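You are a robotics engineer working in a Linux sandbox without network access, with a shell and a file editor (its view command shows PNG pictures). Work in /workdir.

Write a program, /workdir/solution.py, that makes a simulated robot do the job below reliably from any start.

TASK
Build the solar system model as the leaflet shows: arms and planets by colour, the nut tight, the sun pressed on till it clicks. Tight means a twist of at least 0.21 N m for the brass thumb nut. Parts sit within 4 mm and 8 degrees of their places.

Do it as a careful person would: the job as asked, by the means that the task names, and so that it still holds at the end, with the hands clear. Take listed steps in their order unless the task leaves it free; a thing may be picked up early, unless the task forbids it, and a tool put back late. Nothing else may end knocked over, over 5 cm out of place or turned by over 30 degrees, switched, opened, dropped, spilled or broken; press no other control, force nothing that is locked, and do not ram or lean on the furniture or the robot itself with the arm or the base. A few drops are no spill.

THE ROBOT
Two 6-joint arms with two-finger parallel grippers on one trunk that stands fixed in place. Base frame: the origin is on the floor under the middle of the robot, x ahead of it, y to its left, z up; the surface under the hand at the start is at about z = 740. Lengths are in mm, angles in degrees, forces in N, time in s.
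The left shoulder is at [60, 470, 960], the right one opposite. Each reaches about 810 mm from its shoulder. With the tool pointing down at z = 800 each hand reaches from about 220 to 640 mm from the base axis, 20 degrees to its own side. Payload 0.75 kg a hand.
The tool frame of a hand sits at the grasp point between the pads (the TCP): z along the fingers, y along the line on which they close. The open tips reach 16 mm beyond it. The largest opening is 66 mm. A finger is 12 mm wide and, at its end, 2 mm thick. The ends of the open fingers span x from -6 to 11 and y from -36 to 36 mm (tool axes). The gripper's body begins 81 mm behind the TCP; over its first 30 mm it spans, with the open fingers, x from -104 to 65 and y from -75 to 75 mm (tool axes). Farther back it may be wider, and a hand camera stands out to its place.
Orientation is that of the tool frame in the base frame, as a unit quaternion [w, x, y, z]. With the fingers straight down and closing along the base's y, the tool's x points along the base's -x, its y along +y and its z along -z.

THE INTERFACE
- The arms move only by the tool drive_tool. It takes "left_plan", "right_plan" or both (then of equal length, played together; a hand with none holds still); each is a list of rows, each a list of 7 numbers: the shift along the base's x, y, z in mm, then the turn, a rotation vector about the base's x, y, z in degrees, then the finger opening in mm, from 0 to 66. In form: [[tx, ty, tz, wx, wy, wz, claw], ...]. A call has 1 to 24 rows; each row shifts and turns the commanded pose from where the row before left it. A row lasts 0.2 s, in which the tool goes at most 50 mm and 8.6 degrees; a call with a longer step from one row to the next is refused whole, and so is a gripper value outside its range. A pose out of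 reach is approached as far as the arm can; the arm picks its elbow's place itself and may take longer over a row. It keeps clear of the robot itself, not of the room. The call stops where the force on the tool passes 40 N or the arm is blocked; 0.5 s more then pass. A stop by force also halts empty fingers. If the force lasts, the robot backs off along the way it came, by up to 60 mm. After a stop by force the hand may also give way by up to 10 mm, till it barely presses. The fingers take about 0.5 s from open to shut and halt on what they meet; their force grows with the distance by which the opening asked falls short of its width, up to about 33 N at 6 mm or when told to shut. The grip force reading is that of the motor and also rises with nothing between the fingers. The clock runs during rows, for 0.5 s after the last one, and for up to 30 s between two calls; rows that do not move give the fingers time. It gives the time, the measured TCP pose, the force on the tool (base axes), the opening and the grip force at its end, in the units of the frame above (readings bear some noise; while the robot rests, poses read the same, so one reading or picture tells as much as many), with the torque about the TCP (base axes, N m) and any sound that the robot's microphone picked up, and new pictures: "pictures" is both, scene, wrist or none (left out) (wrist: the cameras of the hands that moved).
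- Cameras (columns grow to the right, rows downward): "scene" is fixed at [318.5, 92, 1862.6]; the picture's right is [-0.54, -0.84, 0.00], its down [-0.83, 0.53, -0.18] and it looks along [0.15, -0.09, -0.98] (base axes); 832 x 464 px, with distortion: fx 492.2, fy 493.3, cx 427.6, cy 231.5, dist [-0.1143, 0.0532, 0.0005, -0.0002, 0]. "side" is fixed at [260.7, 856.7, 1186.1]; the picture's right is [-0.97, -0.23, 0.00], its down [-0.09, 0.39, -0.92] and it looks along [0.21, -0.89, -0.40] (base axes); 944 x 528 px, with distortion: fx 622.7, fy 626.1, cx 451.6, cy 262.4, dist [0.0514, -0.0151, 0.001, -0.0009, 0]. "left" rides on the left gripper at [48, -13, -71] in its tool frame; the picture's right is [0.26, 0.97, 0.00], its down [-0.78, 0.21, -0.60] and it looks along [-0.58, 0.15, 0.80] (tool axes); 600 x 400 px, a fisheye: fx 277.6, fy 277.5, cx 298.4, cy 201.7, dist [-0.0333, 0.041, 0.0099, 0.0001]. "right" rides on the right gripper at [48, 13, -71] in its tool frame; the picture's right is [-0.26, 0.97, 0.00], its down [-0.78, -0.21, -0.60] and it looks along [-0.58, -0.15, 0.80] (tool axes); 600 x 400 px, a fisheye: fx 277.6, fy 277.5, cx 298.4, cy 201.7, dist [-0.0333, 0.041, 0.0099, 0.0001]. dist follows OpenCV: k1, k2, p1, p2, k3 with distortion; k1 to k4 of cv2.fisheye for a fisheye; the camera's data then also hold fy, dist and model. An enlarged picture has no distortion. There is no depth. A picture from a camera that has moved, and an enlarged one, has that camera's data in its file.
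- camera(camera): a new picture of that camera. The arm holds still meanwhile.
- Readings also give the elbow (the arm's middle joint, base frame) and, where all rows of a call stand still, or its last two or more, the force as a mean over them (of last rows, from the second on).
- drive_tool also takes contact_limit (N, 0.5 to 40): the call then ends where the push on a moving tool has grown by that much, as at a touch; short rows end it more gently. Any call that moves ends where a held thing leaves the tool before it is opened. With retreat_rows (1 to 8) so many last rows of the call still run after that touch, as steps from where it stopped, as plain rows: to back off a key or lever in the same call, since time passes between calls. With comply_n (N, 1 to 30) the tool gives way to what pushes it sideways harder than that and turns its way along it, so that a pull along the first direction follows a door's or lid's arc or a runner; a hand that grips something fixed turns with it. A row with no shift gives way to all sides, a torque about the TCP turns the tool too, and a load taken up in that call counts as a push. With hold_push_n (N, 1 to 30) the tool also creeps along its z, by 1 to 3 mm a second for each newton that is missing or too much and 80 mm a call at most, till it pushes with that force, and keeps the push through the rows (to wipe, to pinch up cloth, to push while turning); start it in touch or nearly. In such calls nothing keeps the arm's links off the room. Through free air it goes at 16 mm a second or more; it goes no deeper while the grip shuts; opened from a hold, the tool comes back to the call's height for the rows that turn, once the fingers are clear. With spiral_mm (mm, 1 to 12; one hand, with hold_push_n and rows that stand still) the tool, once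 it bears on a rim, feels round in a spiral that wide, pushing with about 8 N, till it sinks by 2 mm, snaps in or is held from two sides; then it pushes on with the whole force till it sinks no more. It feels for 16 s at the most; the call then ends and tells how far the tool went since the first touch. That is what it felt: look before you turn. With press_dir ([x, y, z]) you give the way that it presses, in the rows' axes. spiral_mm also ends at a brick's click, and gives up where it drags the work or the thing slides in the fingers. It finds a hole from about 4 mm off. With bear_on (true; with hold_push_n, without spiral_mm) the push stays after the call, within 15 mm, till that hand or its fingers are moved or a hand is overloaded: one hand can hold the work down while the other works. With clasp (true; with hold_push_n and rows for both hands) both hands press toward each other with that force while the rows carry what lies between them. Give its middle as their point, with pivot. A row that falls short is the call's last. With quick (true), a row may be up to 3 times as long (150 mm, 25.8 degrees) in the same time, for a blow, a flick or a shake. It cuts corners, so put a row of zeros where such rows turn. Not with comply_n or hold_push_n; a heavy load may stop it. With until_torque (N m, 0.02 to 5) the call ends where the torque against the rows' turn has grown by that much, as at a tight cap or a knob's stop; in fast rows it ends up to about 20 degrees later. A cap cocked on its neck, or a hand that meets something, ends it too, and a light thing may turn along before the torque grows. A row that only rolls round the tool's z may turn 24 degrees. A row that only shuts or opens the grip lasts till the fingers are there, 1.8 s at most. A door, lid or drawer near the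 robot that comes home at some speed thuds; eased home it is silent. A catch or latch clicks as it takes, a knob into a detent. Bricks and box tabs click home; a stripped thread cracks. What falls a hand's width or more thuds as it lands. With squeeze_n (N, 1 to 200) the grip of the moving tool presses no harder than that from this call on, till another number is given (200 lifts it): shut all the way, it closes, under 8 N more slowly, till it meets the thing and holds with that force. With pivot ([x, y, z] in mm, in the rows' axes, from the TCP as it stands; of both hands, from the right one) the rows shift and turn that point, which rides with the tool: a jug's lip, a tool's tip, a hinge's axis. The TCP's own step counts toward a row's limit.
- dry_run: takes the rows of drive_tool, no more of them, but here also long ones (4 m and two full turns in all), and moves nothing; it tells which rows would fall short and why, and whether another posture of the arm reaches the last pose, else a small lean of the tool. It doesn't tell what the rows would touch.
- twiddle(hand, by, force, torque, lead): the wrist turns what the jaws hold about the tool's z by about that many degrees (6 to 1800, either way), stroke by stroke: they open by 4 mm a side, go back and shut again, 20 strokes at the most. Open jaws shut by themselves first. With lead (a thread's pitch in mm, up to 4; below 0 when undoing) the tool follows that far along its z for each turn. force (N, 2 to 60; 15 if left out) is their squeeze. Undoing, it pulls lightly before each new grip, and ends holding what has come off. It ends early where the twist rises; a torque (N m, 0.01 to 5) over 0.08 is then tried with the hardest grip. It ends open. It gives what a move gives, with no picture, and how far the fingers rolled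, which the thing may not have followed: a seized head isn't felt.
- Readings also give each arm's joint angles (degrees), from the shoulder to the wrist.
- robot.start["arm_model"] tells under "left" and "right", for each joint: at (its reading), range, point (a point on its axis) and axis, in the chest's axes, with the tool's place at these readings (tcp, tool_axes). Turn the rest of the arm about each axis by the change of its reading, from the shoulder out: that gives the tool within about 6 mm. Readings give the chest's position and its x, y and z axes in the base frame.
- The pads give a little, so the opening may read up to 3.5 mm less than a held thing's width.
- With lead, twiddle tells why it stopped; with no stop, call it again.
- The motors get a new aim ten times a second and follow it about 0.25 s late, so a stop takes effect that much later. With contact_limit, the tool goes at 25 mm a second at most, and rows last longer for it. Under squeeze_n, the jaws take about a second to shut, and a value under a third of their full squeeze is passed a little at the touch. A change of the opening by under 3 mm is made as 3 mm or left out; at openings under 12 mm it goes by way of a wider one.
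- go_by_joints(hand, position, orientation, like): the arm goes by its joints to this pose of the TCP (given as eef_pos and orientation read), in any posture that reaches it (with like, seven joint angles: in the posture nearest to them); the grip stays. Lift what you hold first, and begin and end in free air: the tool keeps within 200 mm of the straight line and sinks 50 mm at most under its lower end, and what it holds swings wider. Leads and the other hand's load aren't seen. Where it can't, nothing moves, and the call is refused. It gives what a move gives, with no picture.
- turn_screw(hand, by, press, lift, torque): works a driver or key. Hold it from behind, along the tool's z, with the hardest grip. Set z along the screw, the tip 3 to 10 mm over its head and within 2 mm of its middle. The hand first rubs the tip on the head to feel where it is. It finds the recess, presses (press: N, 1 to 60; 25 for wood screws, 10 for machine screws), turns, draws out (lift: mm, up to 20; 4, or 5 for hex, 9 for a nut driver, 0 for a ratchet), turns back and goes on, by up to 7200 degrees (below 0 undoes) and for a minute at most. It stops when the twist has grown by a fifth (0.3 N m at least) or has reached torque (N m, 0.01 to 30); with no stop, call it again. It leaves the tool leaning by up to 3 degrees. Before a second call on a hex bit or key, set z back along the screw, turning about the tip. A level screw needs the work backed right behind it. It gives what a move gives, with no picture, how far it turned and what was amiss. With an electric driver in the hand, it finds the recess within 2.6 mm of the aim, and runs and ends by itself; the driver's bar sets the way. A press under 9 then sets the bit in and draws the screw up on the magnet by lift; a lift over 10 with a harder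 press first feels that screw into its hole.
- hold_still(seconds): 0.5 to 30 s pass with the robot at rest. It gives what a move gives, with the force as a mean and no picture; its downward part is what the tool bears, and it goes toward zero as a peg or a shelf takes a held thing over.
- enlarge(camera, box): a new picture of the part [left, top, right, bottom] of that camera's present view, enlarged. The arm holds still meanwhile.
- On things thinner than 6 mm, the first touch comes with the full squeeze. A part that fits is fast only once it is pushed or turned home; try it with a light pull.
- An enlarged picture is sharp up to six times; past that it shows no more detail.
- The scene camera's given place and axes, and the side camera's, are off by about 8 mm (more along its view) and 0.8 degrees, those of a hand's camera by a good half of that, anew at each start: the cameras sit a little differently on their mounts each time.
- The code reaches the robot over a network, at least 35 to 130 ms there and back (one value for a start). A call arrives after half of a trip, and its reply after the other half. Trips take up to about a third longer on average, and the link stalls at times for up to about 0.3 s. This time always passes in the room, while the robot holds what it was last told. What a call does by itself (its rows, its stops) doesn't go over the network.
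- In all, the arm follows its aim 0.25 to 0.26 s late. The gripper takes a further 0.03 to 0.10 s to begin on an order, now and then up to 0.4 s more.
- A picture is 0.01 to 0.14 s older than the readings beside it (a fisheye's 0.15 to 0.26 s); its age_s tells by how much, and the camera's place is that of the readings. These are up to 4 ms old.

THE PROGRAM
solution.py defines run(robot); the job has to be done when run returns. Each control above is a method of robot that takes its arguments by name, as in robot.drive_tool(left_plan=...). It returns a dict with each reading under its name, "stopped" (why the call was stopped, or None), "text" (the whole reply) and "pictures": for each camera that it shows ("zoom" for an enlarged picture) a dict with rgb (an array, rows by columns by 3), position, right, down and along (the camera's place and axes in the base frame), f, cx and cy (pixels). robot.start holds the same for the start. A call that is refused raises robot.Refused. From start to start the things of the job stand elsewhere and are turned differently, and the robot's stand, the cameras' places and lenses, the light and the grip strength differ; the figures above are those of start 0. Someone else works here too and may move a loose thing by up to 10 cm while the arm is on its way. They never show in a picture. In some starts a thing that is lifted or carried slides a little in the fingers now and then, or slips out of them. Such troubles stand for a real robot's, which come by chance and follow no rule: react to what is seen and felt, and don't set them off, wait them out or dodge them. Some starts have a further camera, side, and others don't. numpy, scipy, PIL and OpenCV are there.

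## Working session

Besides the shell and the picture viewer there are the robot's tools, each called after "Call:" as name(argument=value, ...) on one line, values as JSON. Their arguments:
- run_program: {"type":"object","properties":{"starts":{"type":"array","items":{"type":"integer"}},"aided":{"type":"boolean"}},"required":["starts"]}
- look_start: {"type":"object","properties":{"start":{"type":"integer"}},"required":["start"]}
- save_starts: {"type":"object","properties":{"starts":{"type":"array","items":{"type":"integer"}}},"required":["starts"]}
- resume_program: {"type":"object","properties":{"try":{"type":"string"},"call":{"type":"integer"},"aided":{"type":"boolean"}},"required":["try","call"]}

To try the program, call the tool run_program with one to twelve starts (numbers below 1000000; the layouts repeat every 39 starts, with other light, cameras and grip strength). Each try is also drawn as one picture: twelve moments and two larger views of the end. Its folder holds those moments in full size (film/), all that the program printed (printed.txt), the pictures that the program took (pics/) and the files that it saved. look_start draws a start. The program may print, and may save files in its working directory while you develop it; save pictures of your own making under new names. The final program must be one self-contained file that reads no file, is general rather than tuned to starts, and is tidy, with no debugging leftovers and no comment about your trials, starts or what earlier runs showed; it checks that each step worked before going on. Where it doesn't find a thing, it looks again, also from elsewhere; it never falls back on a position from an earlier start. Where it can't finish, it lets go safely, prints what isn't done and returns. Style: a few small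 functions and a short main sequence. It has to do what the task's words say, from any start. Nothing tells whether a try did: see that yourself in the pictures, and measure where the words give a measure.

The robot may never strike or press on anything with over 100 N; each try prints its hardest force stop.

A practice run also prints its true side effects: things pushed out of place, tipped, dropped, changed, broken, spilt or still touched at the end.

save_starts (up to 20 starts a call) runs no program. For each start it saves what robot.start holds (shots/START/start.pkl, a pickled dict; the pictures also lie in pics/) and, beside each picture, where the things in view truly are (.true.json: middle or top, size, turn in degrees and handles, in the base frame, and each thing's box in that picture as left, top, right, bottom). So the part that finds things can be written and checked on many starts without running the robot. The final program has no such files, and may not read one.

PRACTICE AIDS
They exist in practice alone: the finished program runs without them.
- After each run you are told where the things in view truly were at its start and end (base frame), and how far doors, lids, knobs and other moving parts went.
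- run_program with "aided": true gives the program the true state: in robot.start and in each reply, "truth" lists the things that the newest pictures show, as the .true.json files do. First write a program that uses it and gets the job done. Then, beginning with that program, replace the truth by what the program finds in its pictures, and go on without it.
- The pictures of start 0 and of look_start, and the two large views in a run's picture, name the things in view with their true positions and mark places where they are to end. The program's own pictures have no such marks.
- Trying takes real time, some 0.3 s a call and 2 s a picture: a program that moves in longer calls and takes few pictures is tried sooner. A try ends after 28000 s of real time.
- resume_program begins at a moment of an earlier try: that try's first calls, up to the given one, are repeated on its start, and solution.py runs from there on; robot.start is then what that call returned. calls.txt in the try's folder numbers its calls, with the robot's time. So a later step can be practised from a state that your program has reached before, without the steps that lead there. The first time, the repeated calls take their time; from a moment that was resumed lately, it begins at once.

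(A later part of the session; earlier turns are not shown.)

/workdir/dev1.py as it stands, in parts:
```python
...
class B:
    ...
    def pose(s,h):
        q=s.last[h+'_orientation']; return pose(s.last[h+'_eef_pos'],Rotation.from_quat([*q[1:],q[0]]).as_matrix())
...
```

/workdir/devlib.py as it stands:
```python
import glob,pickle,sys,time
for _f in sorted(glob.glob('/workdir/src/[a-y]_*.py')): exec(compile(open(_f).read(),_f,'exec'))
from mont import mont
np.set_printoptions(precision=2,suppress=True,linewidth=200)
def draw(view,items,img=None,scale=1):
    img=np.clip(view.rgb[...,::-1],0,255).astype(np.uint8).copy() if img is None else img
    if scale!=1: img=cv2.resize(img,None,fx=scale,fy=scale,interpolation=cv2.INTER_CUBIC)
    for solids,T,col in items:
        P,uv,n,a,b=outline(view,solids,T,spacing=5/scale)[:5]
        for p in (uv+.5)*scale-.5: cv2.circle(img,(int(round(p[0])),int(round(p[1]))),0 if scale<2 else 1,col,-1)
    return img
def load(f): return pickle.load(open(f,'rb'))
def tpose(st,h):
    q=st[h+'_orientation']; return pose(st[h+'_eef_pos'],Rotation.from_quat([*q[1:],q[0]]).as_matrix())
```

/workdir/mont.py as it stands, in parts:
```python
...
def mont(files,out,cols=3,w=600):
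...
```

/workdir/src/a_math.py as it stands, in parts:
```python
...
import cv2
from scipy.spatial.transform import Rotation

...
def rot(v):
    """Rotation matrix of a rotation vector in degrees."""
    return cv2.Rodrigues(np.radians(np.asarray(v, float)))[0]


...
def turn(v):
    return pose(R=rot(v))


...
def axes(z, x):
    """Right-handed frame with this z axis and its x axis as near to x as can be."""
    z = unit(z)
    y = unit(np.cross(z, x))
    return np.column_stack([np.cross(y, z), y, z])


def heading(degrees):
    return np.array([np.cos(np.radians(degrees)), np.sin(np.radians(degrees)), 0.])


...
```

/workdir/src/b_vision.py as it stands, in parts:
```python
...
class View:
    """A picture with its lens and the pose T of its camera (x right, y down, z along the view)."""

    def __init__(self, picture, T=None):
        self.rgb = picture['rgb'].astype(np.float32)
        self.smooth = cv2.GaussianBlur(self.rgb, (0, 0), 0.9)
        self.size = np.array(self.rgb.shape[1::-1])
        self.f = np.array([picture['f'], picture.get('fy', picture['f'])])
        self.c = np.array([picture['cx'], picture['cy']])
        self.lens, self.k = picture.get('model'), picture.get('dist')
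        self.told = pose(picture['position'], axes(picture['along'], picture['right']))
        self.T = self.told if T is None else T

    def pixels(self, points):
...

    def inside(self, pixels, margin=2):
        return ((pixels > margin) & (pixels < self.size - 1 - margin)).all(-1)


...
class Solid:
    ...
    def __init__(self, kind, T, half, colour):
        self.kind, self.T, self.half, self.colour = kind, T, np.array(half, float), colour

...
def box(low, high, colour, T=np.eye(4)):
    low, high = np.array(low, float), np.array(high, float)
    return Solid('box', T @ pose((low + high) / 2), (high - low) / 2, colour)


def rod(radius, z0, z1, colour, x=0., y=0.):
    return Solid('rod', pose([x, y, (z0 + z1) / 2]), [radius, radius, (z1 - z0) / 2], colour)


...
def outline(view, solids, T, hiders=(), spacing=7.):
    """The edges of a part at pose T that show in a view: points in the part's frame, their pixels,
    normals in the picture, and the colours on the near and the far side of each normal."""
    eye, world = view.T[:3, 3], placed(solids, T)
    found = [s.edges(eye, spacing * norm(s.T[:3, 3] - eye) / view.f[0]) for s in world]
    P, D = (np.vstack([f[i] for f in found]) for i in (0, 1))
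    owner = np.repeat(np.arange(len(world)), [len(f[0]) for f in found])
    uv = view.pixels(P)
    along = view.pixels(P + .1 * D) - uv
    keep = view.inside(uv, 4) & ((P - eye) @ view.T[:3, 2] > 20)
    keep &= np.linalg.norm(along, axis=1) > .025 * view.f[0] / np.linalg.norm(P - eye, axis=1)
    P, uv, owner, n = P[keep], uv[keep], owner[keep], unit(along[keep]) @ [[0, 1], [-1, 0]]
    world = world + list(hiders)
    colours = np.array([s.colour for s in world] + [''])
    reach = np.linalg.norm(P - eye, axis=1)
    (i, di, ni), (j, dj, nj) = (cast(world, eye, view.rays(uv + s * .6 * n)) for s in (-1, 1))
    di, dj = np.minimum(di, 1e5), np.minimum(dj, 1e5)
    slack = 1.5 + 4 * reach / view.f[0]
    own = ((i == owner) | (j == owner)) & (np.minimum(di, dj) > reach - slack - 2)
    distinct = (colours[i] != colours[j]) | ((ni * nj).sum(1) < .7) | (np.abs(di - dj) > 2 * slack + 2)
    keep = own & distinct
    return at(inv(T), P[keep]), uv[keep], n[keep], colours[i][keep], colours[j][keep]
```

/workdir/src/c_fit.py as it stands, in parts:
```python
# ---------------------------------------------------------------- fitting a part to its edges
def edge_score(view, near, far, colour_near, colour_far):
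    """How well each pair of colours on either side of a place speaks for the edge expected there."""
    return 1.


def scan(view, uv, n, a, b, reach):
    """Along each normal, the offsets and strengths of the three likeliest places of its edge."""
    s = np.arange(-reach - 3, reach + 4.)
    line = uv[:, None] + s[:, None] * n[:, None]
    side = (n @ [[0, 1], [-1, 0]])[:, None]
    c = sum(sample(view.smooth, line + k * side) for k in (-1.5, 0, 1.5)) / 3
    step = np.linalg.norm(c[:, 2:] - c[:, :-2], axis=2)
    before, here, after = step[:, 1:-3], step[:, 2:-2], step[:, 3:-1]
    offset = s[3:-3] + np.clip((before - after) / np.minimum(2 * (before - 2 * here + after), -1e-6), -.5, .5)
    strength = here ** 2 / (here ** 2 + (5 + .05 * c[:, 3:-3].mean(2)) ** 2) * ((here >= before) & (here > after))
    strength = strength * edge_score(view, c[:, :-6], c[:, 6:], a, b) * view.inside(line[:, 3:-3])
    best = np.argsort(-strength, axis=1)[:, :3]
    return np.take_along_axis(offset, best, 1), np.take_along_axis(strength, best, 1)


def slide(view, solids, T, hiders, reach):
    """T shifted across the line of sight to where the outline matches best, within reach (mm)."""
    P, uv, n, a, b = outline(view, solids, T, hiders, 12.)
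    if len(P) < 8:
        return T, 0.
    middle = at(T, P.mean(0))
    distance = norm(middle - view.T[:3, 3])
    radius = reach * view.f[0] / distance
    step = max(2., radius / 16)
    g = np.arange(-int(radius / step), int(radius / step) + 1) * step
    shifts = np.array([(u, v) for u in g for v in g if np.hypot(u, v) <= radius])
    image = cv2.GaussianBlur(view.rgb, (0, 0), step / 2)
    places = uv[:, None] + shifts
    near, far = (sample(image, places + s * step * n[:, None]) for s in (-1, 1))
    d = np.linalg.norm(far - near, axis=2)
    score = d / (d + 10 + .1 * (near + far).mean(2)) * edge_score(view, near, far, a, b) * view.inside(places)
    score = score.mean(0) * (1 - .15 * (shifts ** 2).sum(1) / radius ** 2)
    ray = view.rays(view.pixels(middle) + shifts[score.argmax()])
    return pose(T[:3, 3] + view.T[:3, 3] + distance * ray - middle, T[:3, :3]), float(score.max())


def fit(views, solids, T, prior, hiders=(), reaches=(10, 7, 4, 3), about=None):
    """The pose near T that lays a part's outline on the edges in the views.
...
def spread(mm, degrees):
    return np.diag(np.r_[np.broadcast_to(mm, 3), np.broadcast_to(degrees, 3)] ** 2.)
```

```bash
cd /workdir && cat > src/b_colour.py <<'E'


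# ---------------------------------------------------------------- colours
# Each paint: its colour in good light, how much it may gleam, and how common it is in a picture.
PAINTS = {
    'table': ((196, 183, 160), .02, 8), 'wood': ((216, 180, 122), .02, 8), 'black': ((34, 33, 33), .02, 2),
    'floor': ((150, 75, 48), .03, 1), 'navy': ((34, 44, 92), .06, 1), 'brass': ((160, 118, 22), .03, 1),
    'brown': ((140, 82, 46), .02, 1), 'sun': ((248, 172, 20), .03, 1), 'grey': ((120, 120, 126), .08, 1),
    'white': ((222, 218, 216), .08, 1), 'blue': ((32, 82, 172), .15, 1), 'red': ((190, 34, 40), .15, 1),
    'orange': ((226, 114, 46), .15, 1), 'yellow': ((212, 180, 48), .15, 1), 'teal': ((36, 160, 154), .15, 1),
    'purple': ((112, 60, 170), .15, 1)}
BINS = np.array([72, 72, 14])


def tint(rgb):
    """Red and blue against green, and the brightness, all as logarithms."""
    logs = np.log(rgb + 6.)
    return np.stack([logs[..., 0] - logs[..., 1], logs[..., 2] - logs[..., 1], logs.max(-1)], -1)


def colour_cell(rgb):
    t = tint(rgb)
    place = np.concatenate([.5 + np.arcsinh(t[..., :2] / .3) / 6, (t[..., 2:] - 2.8) / 2.8], -1)
    return np.clip(place * BINS, 0, BINS - 1).astype(np.int32) @ np.array([BINS[1] * BINS[2], BINS[2], 1], np.int32)


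def colour_odds(n=100000):
    """For each paint, how likely each cell of the colour space is under shade, gleam and grain."""
    random, odds = np.random.default_rng(0), {}
    for name, (colour, gleam, _) in PAINTS.items():
        shade = np.exp(random.triangular(-2.6, -.1, .7, (n, 1)))
        white = shade * random.exponential(1, (n, 1)) * np.where(random.random((n, 1)) < .3, gleam, .006)
        light = shade * (np.array(colour) / 255 * random.normal(1, .022, (n, 3))) ** 2.2 + white
        rgb = np.clip(255 * light ** (1 / 2.2) + random.normal(0, 1.5, (n, 3)), 0, 255)
        counts = np.bincount(colour_cell(rgb), minlength=BINS.prod()).reshape(BINS) / n
        odds[name] = (.9 * gaussian_filter(counts, .6) + .1 * gaussian_filter(counts, (2.5, 2.5, 1))).ravel()
    return odds


ODDS = colour_odds()
COMMON = sum(ODDS[name] * PAINTS[name][2] for name in PAINTS) + 1e-5


def white_balance(rgb, cast):
    """The colour cast of a picture, told from the table in it; the cast given is kept where little of the table shows."""
    t = tint(rgb[::4, ::4].reshape(-1, 3))
    t = t[(t[:, 2] > 4.5) & (t[:, 2] < 5.5), :2] - tint(np.array(PAINTS['table'][0]))[:2]
    found = cast
    for width in (.06, .04, .03):
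        near = np.exp(-.5 * ((t - found) ** 2).sum(1) / width ** 2)
        found = (near @ t + 300 * cast) / (near.sum() + 300)
    return found
E
sed -i 's/^from scipy.spatial.transform import Rotation/from scipy.ndimage import gaussian_filter\nfrom scipy.spatial.transform import Rotation/' src/a_math.py
cat > tmp/lab.py <<'E'
from devlib import *
def labels(rgb):
    rgb=cv2.GaussianBlur(rgb.astype(np.float32),(0,0),.9); c=white_balance(rgb,np.zeros(2))
    cell=colour_cell(rgb*np.exp(-np.array([c[0],0,c[1]])))
    post=np.array([ODDS[n]*PAINTS[n][2]/COMMON for n in PAINTS]); show=np.array([PAINTS[n][0] for n in PAINTS],float); show[0]=(90,110,90); show[1]=(110,100,80);show[4]=(0,0,120);show[5]=(0,255,0);show[8]=(160,160,255);show[9]=255;show[3]=(80,0,0)
    return (post.T@show)[cell][...,::-1].astype(np.uint8)
if 1:
    ims=[]
    for f in sys.argv[1:]:
        p=load(f); ims+= [p['rgb'][...,::-1].copy(),labels(p['rgb'])]
    mont(ims,'tmp/m.png',2 if ims[0].shape[1]>700 else 4,832 if ims[0].shape[1]>700 else 420)
E
export PYTHONPATH=/workdir; time python3 tmp/lab.py runs/008_start{3,5,22,27}/p00[13].pkl; cp tmp/m.png tmp/m1.png; python3 - <<'E'
import cv2
i=cv2.imread('/workdir/tmp/m1.png'); print(i.shape); cv2.imwrite('/workdir/tmp/m.png',i[:i.shape[0]//2])
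E
```

```text
Traceback (most recent call last):
  File "/workdir/tmp/lab.py", line 1, in <module>
    from devlib import *
  File "/workdir/devlib.py", line 2, in <module>
    for _f in sorted(glob.glob('/workdir/src/[a-y]_*.py')): exec(compile(open(_f).read(),_f,'exec'))
                                                            ~~~~^^^^^^^^^^^^^^^^^^^^^^^^^^^^^^^^^^^^
  File "/workdir/src/a_math.py", line 2, in <module>
    import cv2
ModuleNotFoundError: No module named 'cv2'

real	0m0.100s
user	0m0.158s
sys	0m0.004s
Traceback (most recent call last):
  File "<stdin>", line 1, in <module>
ModuleNotFoundError: No module named 'cv2'
```

View /workdir/tmp/m.png

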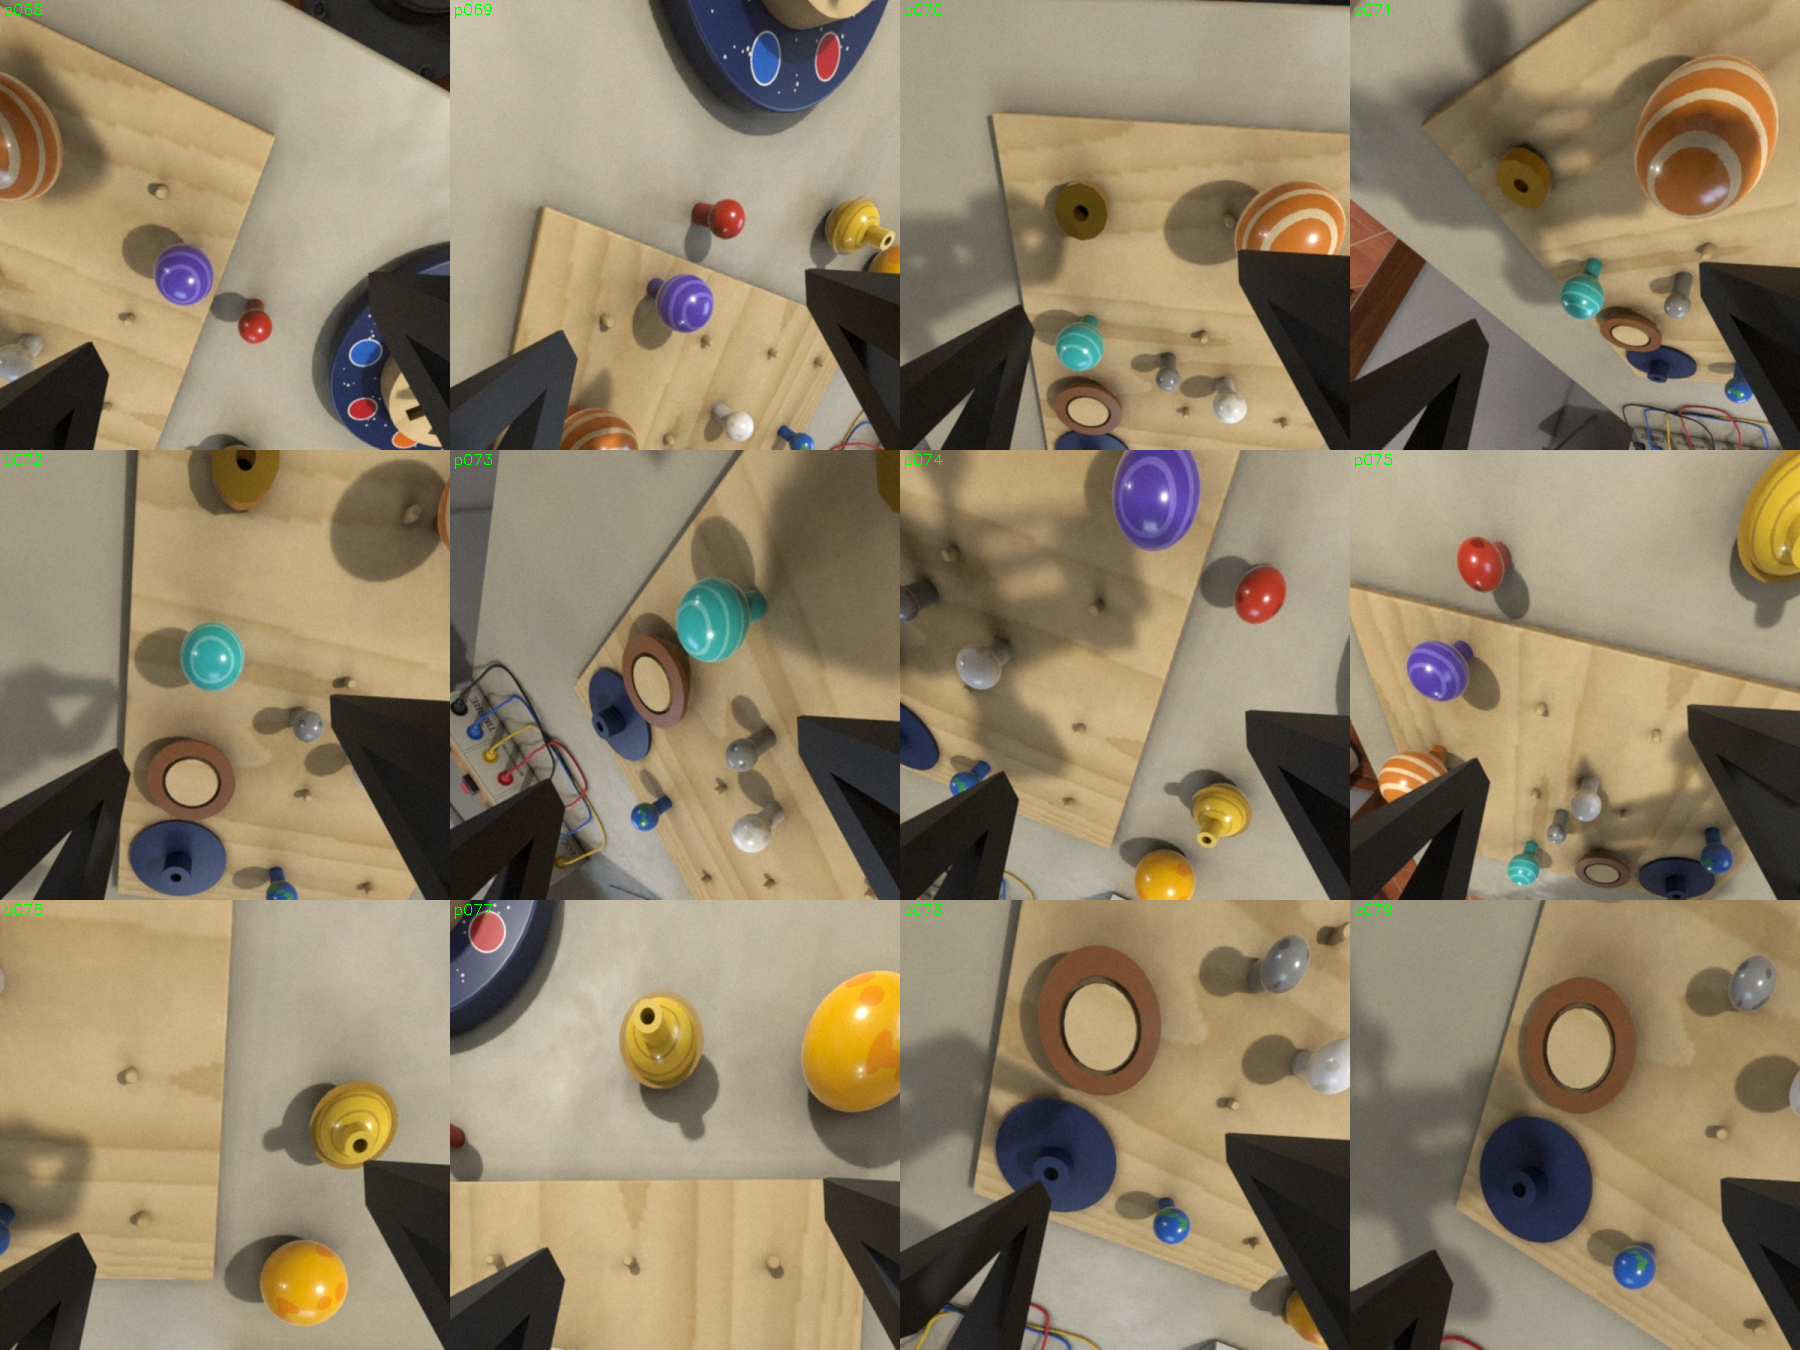

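```bash
cd /workdir && printf '#!/bin/sh\nPYTHONPATH="$PYTHONPATH:/workdir" OMP_NUM_THREADS=1 OPENBLAS_NUM_THREADS=1 exec python3 "$@"\n' > py && chmod +x py && time ./py tmp/lab.py runs/008_start{3,22}/p00[13].pkl
```

```text
real	0m1.074s
user	0m0.952s
sys	0m0.111s
```

View /workdir/tmp/m.png

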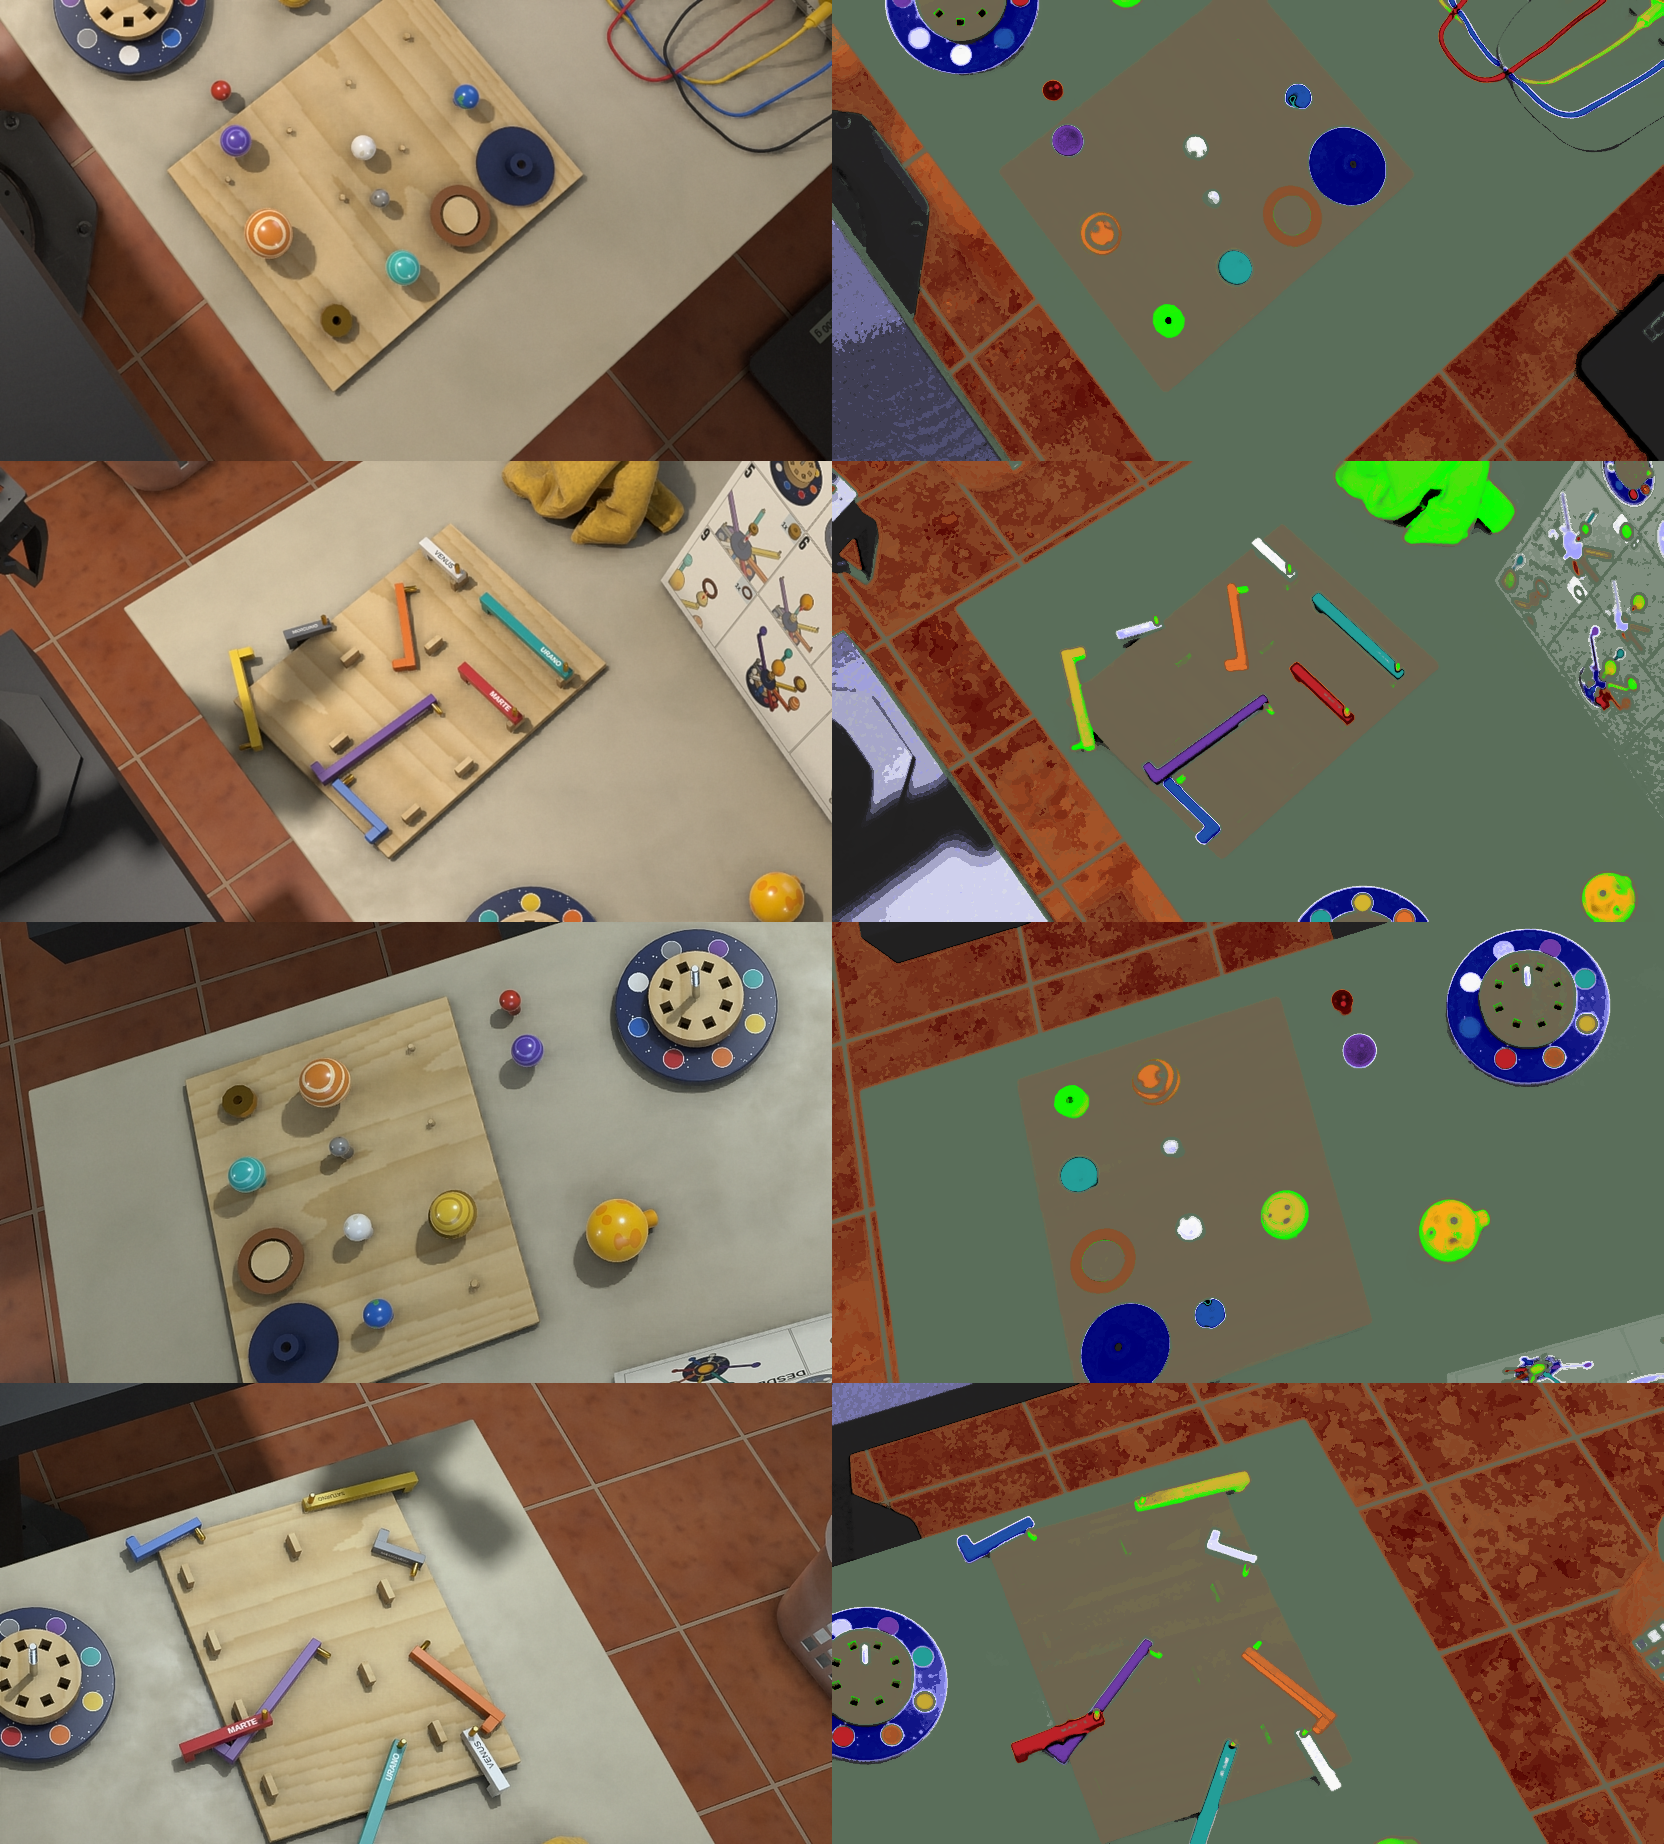

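```bash
cd /workdir && git init -q 2>/dev/null; python3 - <<'E'
import re
s=open('src/b_colour.py').read()
s=s.replace("""    'purple': ((112, 60, 170), .15, 1)}""","""    'purple': ((112, 60, 170), .15, 1), 'hole': ((44, 34, 20), .0, .2)}
PAINT = {name: i for i, name in enumerate([*PAINTS, 'unknown'])}""")
s=s[:s.index('def colour_odds')]+'''def paint_beliefs(n=100000):
    """For each paint and each cell of the colour space: the belief that a pixel shows that paint, where it is looked for."""
    random, odds = np.random.default_rng(0), []
    for colour, gleam, _ in PAINTS.values():
        shade = np.exp(random.triangular(-2.6, -.1, .7, (n, 1)))
        white = shade * random.exponential(1, (n, 1)) * np.where(random.random((n, 1)) < .3, gleam, .006)
        light = shade * (np.array(colour) / 255 * random.normal(1, .022, (n, 3))) ** 2.2 + white
        rgb = np.clip(255 * light ** (1 / 2.2) + random.normal(0, 1.5, (n, 3)), 0, 255)
        counts = np.bincount(colour_cell(rgb), minlength=BINS.prod()).reshape(BINS) / n
        odds.append((.9 * gaussian_filter(counts, .6) + .1 * gaussian_filter(counts, (2.5, 2.5, 1))).ravel())
    odds, weight = np.array(odds), np.array([[paint[2]] for paint in PAINTS.values()])
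    beliefs = 6 * odds / ((odds * weight).sum(0) + (6 - weight) * odds + 1e-5)
    return np.vstack([beliefs, 0 * beliefs[0]]).astype(np.float32)


BELIEF = paint_beliefs()


'''+s[s.index('def white_balance'):]
open('src/b_colour.py','w').write(s)
s=open('src/b_vision.py').read()
s=s.replace('''    def __init__(self, picture, T=None):
        self.rgb = picture['rgb'].astype(np.float32)
        self.smooth = cv2.GaussianBlur(self.rgb, (0, 0), 0.9)
''','''    def __init__(self, picture, cast=np.zeros(2)):
        self.rgb = cv2.GaussianBlur(picture['rgb'].astype(np.float32), (0, 0), .9)
        self.cast = white_balance(self.rgb, cast)
        self.cells = colour_cell(self.rgb * np.exp(-np.insert(self.cast, 1, 0)).astype(np.float32))
''').replace('''        self.told = pose(picture['position'], axes(picture['along'], picture['right']))
        self.T = self.told if T is None else T
''','''        self.T = self.told = pose(picture['position'], axes(picture['along'], picture['right']))
        self.hiders = []
''').replace('''    def inside(self''','''    def cell(self, pixels):
        u, v = np.moveaxis(np.clip(pixels + .5, 0, self.size - 1).astype(int), -1, 0)
        return self.cells[v, u]

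    def inside(self''').replace("colours = np.array([s.colour for s in world] + [''])","colours = np.array([PAINT[s.colour] for s in world] + [PAINT['unknown']])")
open('src/b_vision.py','w').write(s)
s=open('src/c_fit.py').read()
a=s.index('def edge_score'); b=s.index('def scan')
s=s[:a]+'''def edge_score(near, far, a, b):
    """How well the colour cells on the two sides of a place speak for an edge between the paints a and b."""
    a, b = a[:, None], b[:, None]
    contrast = np.maximum(BELIEF[a, near] - BELIEF[a, far], BELIEF[b, far] - BELIEF[b, near])
    return np.clip(.15 + 1.5 * np.where(a == b, np.minimum(BELIEF[a, near], BELIEF[a, far]) / 2, contrast), .1, 1)


'''+s[b:]
s=s.replace('view.smooth','view.rgb').replace("    strength = strength * edge_score(view, c[:, :-6], c[:, 6:], a, b) * view.inside(line[:, 3:-3])","    cells = view.cell(line)\n    strength = strength * edge_score(cells[:, :-6], cells[:, 6:], a, b) * view.inside(line[:, 3:-3])")
s=s.replace("edge_score(view, near, far, a, b)","edge_score(*(view.cell(places + s * step * n[:, None]) for s in (-1, 1)), a, b)")
open('src/c_fit.py','w').write(s)
E
cat t3.py t5.py; cat > t6.py <<'E'
from devlib import *
COL=['grey','white','blue','red','orange','yellow','teal','purple']
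def base_model(g):
    s=[rod(g['R'],0,g['h'],'navy'),rod(g['Rh'],g['h'],g['hh'],'wood'),rod(g['rp'],g['hh'],g['hp'],'grey')]
    for k,c in enumerate(COL):
        T=turn([0,0,45*k]); w=g['w']/2
        s.append(box([g['rs']-w,-w,g['hh']],[g['rs']+w,w,g['hh']+.05],'hole',T))
        p=g['rd']*heading(45*k); s.append(rod(g['dot'],g['h'],g['h']+.05,c,p[0],p[1]))
    return s
G=dict(R=79.2,h=18,Rh=46,hh=40,rp=3.8,hp=106.5,w=10.55,rs=31,rd=61.45,dot=10.07)
if __name__=='__main__':
    ims=[]
    for f,bx in (('runs/008_start3/p010.pkl',0),('runs/008_start5/p050.pkl',0),('runs/008_start22/p015.pkl',0)):
        p=load(f); tr=[t for t in p['truth'] if 'base' in t['name']][0]; v=View(p); m=base_model(G)
        T0=pose([*tr['centre'][:2],740],rot([0,0,tr['yaw']-157.5]))
        T,s0=slide(v,m,T0,(),60); T,C,s=fit([v],m,T,spread(10,4)); print(s0,s); ims+=[p['rgb'][...,::-1].copy(),draw(v,[(m,T,(0,255,0))])]
    mont(ims[::2]+ims[1::2],'tmp/m.png',3,600)
E
./py t6.py
```

```text
from t2 import *
G=dict(R=79.2,h=18,Rh=46,hh=40,rp=3.8,hp=106.5,w=10.55,rs=31,rd=61.45,dot=10.07)
out={}
for st in (3,5,22,27):
    d=f'runs/008_start{st}/'; out[st]=[]
    for f in sorted(glob.glob(d+'p*.pkl')):
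        p=load(f)
        if p['tag']!='base': continue
        tr=[t for t in p['truth'] if 'base' in t['name']]
        if not tr: continue
        tr=tr[0]; T0=pose([*tr['centre'][:2],740],rot([0,0,tr['yaw']-157.5]))
        v=View(p); m=base_model(G)
        T,s0=slide(v,m,T0,(),40); T,C,s=fit([v],m,T,spread(10,4),reaches=(14,10,7,4,3)); T,C,s=fit([v],m,T,spread(10,4))
        if s>.65: out[st].append(dict(h=p['cam'],q=np.delete(p['state'][p['cam']+'_joint angles'],2),tool=tpose(p['state'],p['cam']),told=v.told,T=T,C=C,T0=T0,state=p['state']))
    print(st,len(out[st]))
pickle.dump(out,open('tmp/cal.pkl','wb'))
from t2 import *
from mont import scat
G=dict(R=79.2,h=18,Rh=46,hh=40,rp=3.8,hp=106.5,w=10.55,rs=31,rd=61.45,dot=10.07)
d=sorted(glob.glob('runs/*start8'))[-1]+'/'; rec=load(d+'rec.pkl'); tr=load(d+'truth.pkl')['solar system base']
rec=rec[1:]; T0=pose([352,-57,740],rot([0,0,tr['yaw']-157.5])); m=base_model(G); h='right'; T=None
for tag,cmd,P,q,F,Tq,n in rec:
    if n is None: continue
    p=load(d+f'p{n:03d}.pkl'); v=View(p)
    if T is None:
        T,s0=slide(v,m,T0,(),30); T,C,s=fit([v],m,T,spread(10,4),reaches=(14,10,7,4,3)); ref=None
    T,C,s=fit([v],m,T,spread(10,4),reaches=(14,10,7,4,3))
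    ref=T if ref is None else ref
    print('%-9s'%tag,'read',gap_between(rec[0][2],P),'seen',gap_between(ref@pose([0,0,40]),T@pose([0,0,40])),round(s,2))
ims=[]
for j in range(6):
    r=[x for x in rec if x[0]==f'step{j}']; c=np.array([inverse(h,x[1])[j] for x in r]); y=np.array([inverse(h,x[2])[j] for x in r])
    ims.append(scat(c-c[-1],y-c[-1],np.r_[1,np.diff(c)],450,350))
mont(ims,'tmp/m.png',3,450)
0.5034085314255208 0.5416338363614719
0.6079688562080264 0.7480637161979188
0.6606488093733788 0.7323169282812946
```

View /workdir/tmp/m.png

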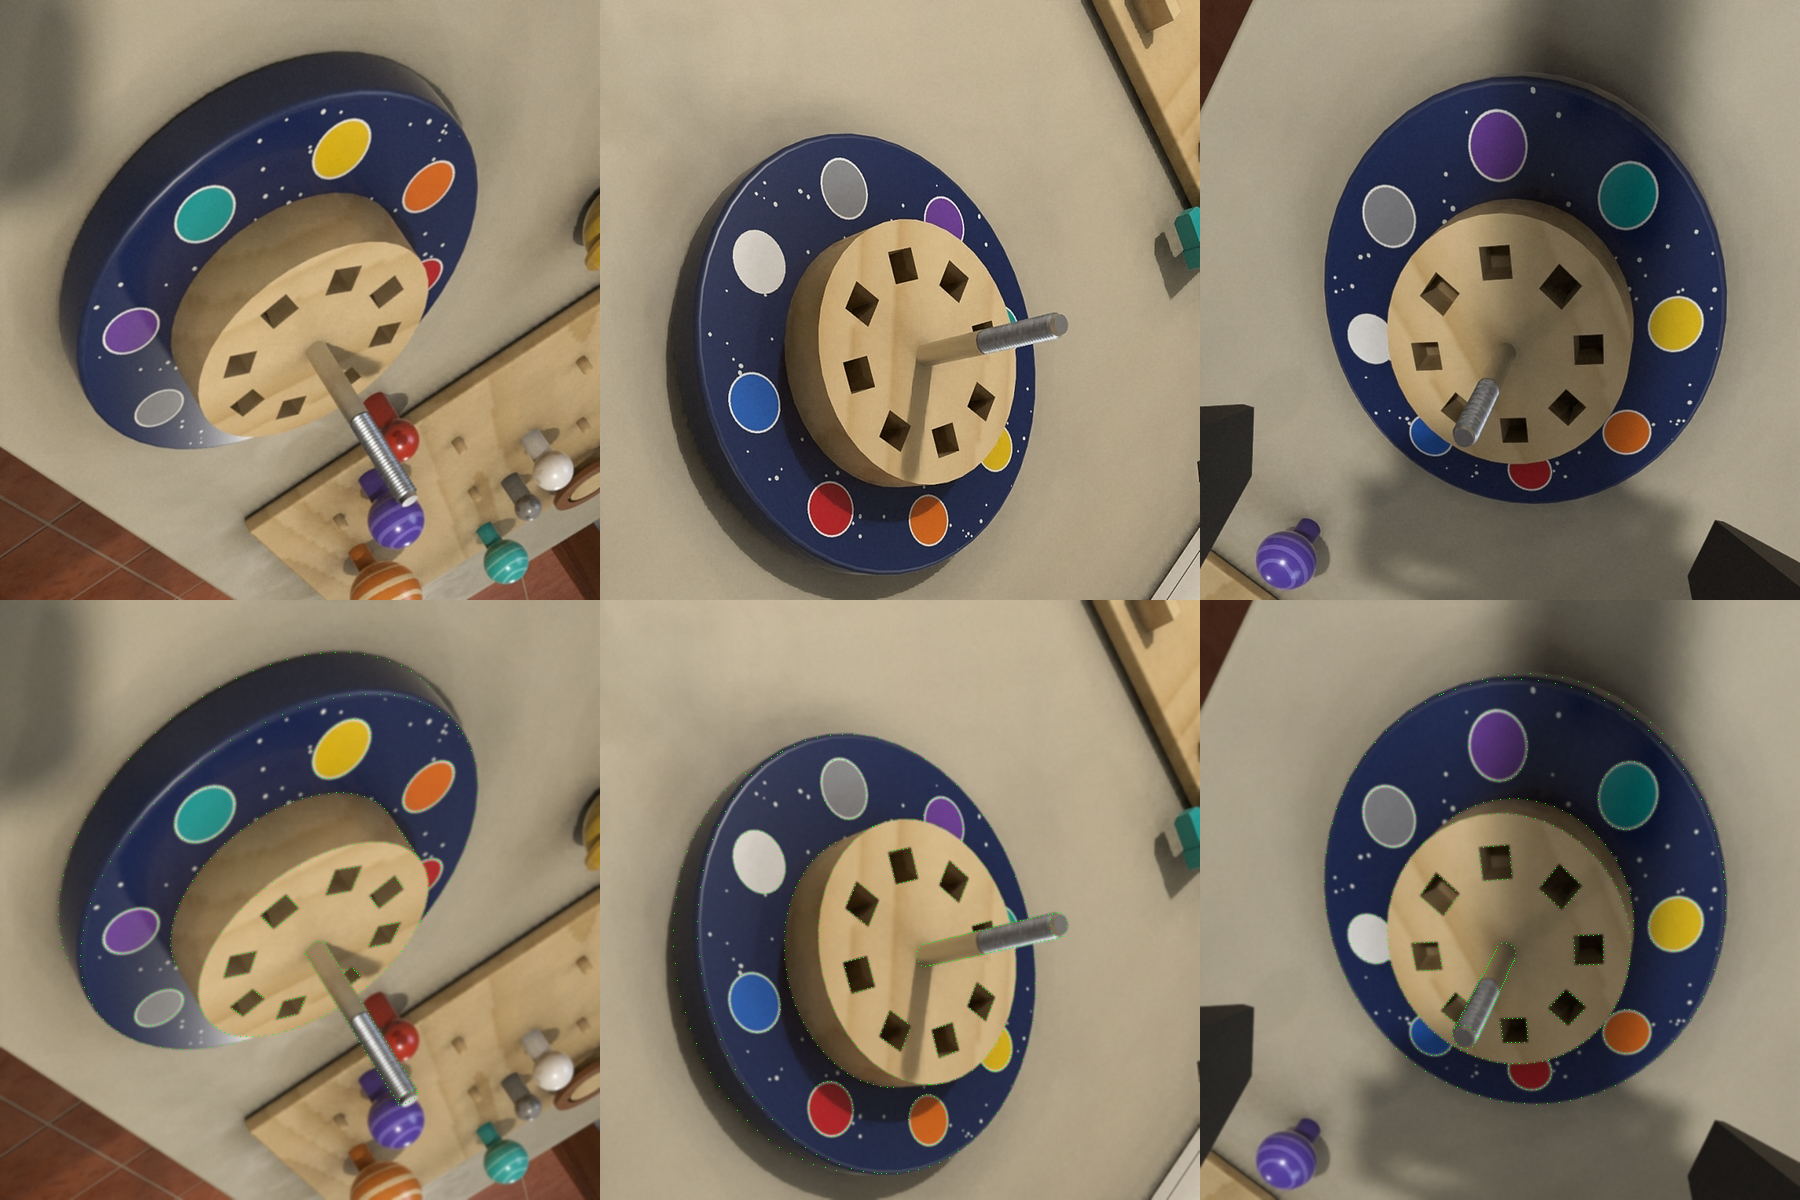

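```bash
cd /workdir && cat > t7.py <<'E'
from t6 import *
p=load('runs/008_start3/p010.pkl'); print(p['position'],p['right'],p['state']['left_eef_pos'],p['state']['left_orientation'],p['state']['left_joint angles'],p['f'],p['cx'])
out={}
for st in (3,5,22,27):
    d=f'runs/008_start{st}/'; out[st]=[]
    for f in sorted(glob.glob(d+'p*.pkl')):
        p=load(f)
        if p['tag']!='base': continue
        tr=[t for t in p['truth'] if 'base' in t['name']]
        if not tr: continue
        tr=tr[0]; T0=pose([*tr['centre'][:2],740],rot([0,0,tr['yaw']-157.5]))
        v=View(p); m=base_model(G)
        T,s0=slide(v,m,T0,(),60); T,C,s=fit([v],m,T,spread(10,4),reaches=(14,10,7,4,3)); T,C,s=fit([v],m,T,spread(10,4))
        out[st].append(dict(f=f,s=s,h=p['cam'],q=np.delete(p['state'][p['cam']+'_joint angles'],2),tool=tpose(p['state'],p['cam']),told=v.told,T=T,C=C,T0=T0,cast=v.cast))
    print(st,np.array([x['s'] for x in out[st]]))
pickle.dump(out,open('tmp/cal.pkl','wb'))
E
time ./py t7.py
```

```text
[392.4 314.8 965.6] [ 0.85 -0.26  0.46] [380.9, 233.3, 941.2] [0.373, 0.843, 0.383, -0.06] [19.7, -0.1, 0.0, 126.1, 59.1, 41.9, -153.2] 954.9 303.7
3 [0.62 0.74 0.63 0.68 0.7  0.67 0.54 0.7  0.73 0.67 0.63 0.68 0.62 0.66 0.56 0.65 0.61 0.58 0.71 0.76 0.62 0.7  0.65 0.59 0.64 0.65 0.67 0.62 0.68 0.69 0.54 0.66 0.68 0.68 0.67 0.61 0.68 0.65 0.69
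 0.63 0.64 0.63 0.75 0.6  0.63 0.69 0.65 0.69]
5 [0.62 0.71 0.73 0.75 0.6  0.71 0.65 0.67 0.61 0.68 0.53 0.59 0.6  0.61 0.61 0.71 0.58 0.56 0.59 0.59 0.64 0.67 0.68 0.74 0.71 0.66 0.78 0.67 0.72 0.73 0.75 0.65 0.69 0.73 0.61 0.67 0.74 0.68 0.75
 0.73 0.74 0.72 0.72 0.68 0.75 0.73 0.71 0.79]
22 [0.73 0.68 0.83 0.7  0.62 0.67 0.56 0.63 0.66 0.67 0.65 0.73 0.55 0.65 0.72 0.71 0.58 0.69 0.72 0.74 0.86 0.65 0.73 0.72 0.68 0.74 0.84 0.74 0.85 0.77 0.67 0.72 0.73 0.72 0.72 0.7  0.72 0.69 0.75
 0.72 0.69 0.69 0.74 0.73 0.71 0.84 0.73 0.75]
27 [0.66 0.72 0.67 0.65 0.62 0.21 0.17 0.6  0.62 0.53 0.53 0.55 0.6  0.64 0.57 0.67 0.6  0.56 0.59 0.28 0.59 0.62 0.61 0.64 0.63 0.64 0.68 0.63 0.67 0.71 0.69 0.62 0.65 0.64 0.69 0.69 0.69 0.67 0.69
 0.65 0.71 0.66 0.68 0.61 0.7  0.7  0.69 0.76]
real	0m45.788s
user	0m44.624s
sys	0m1.981s
```

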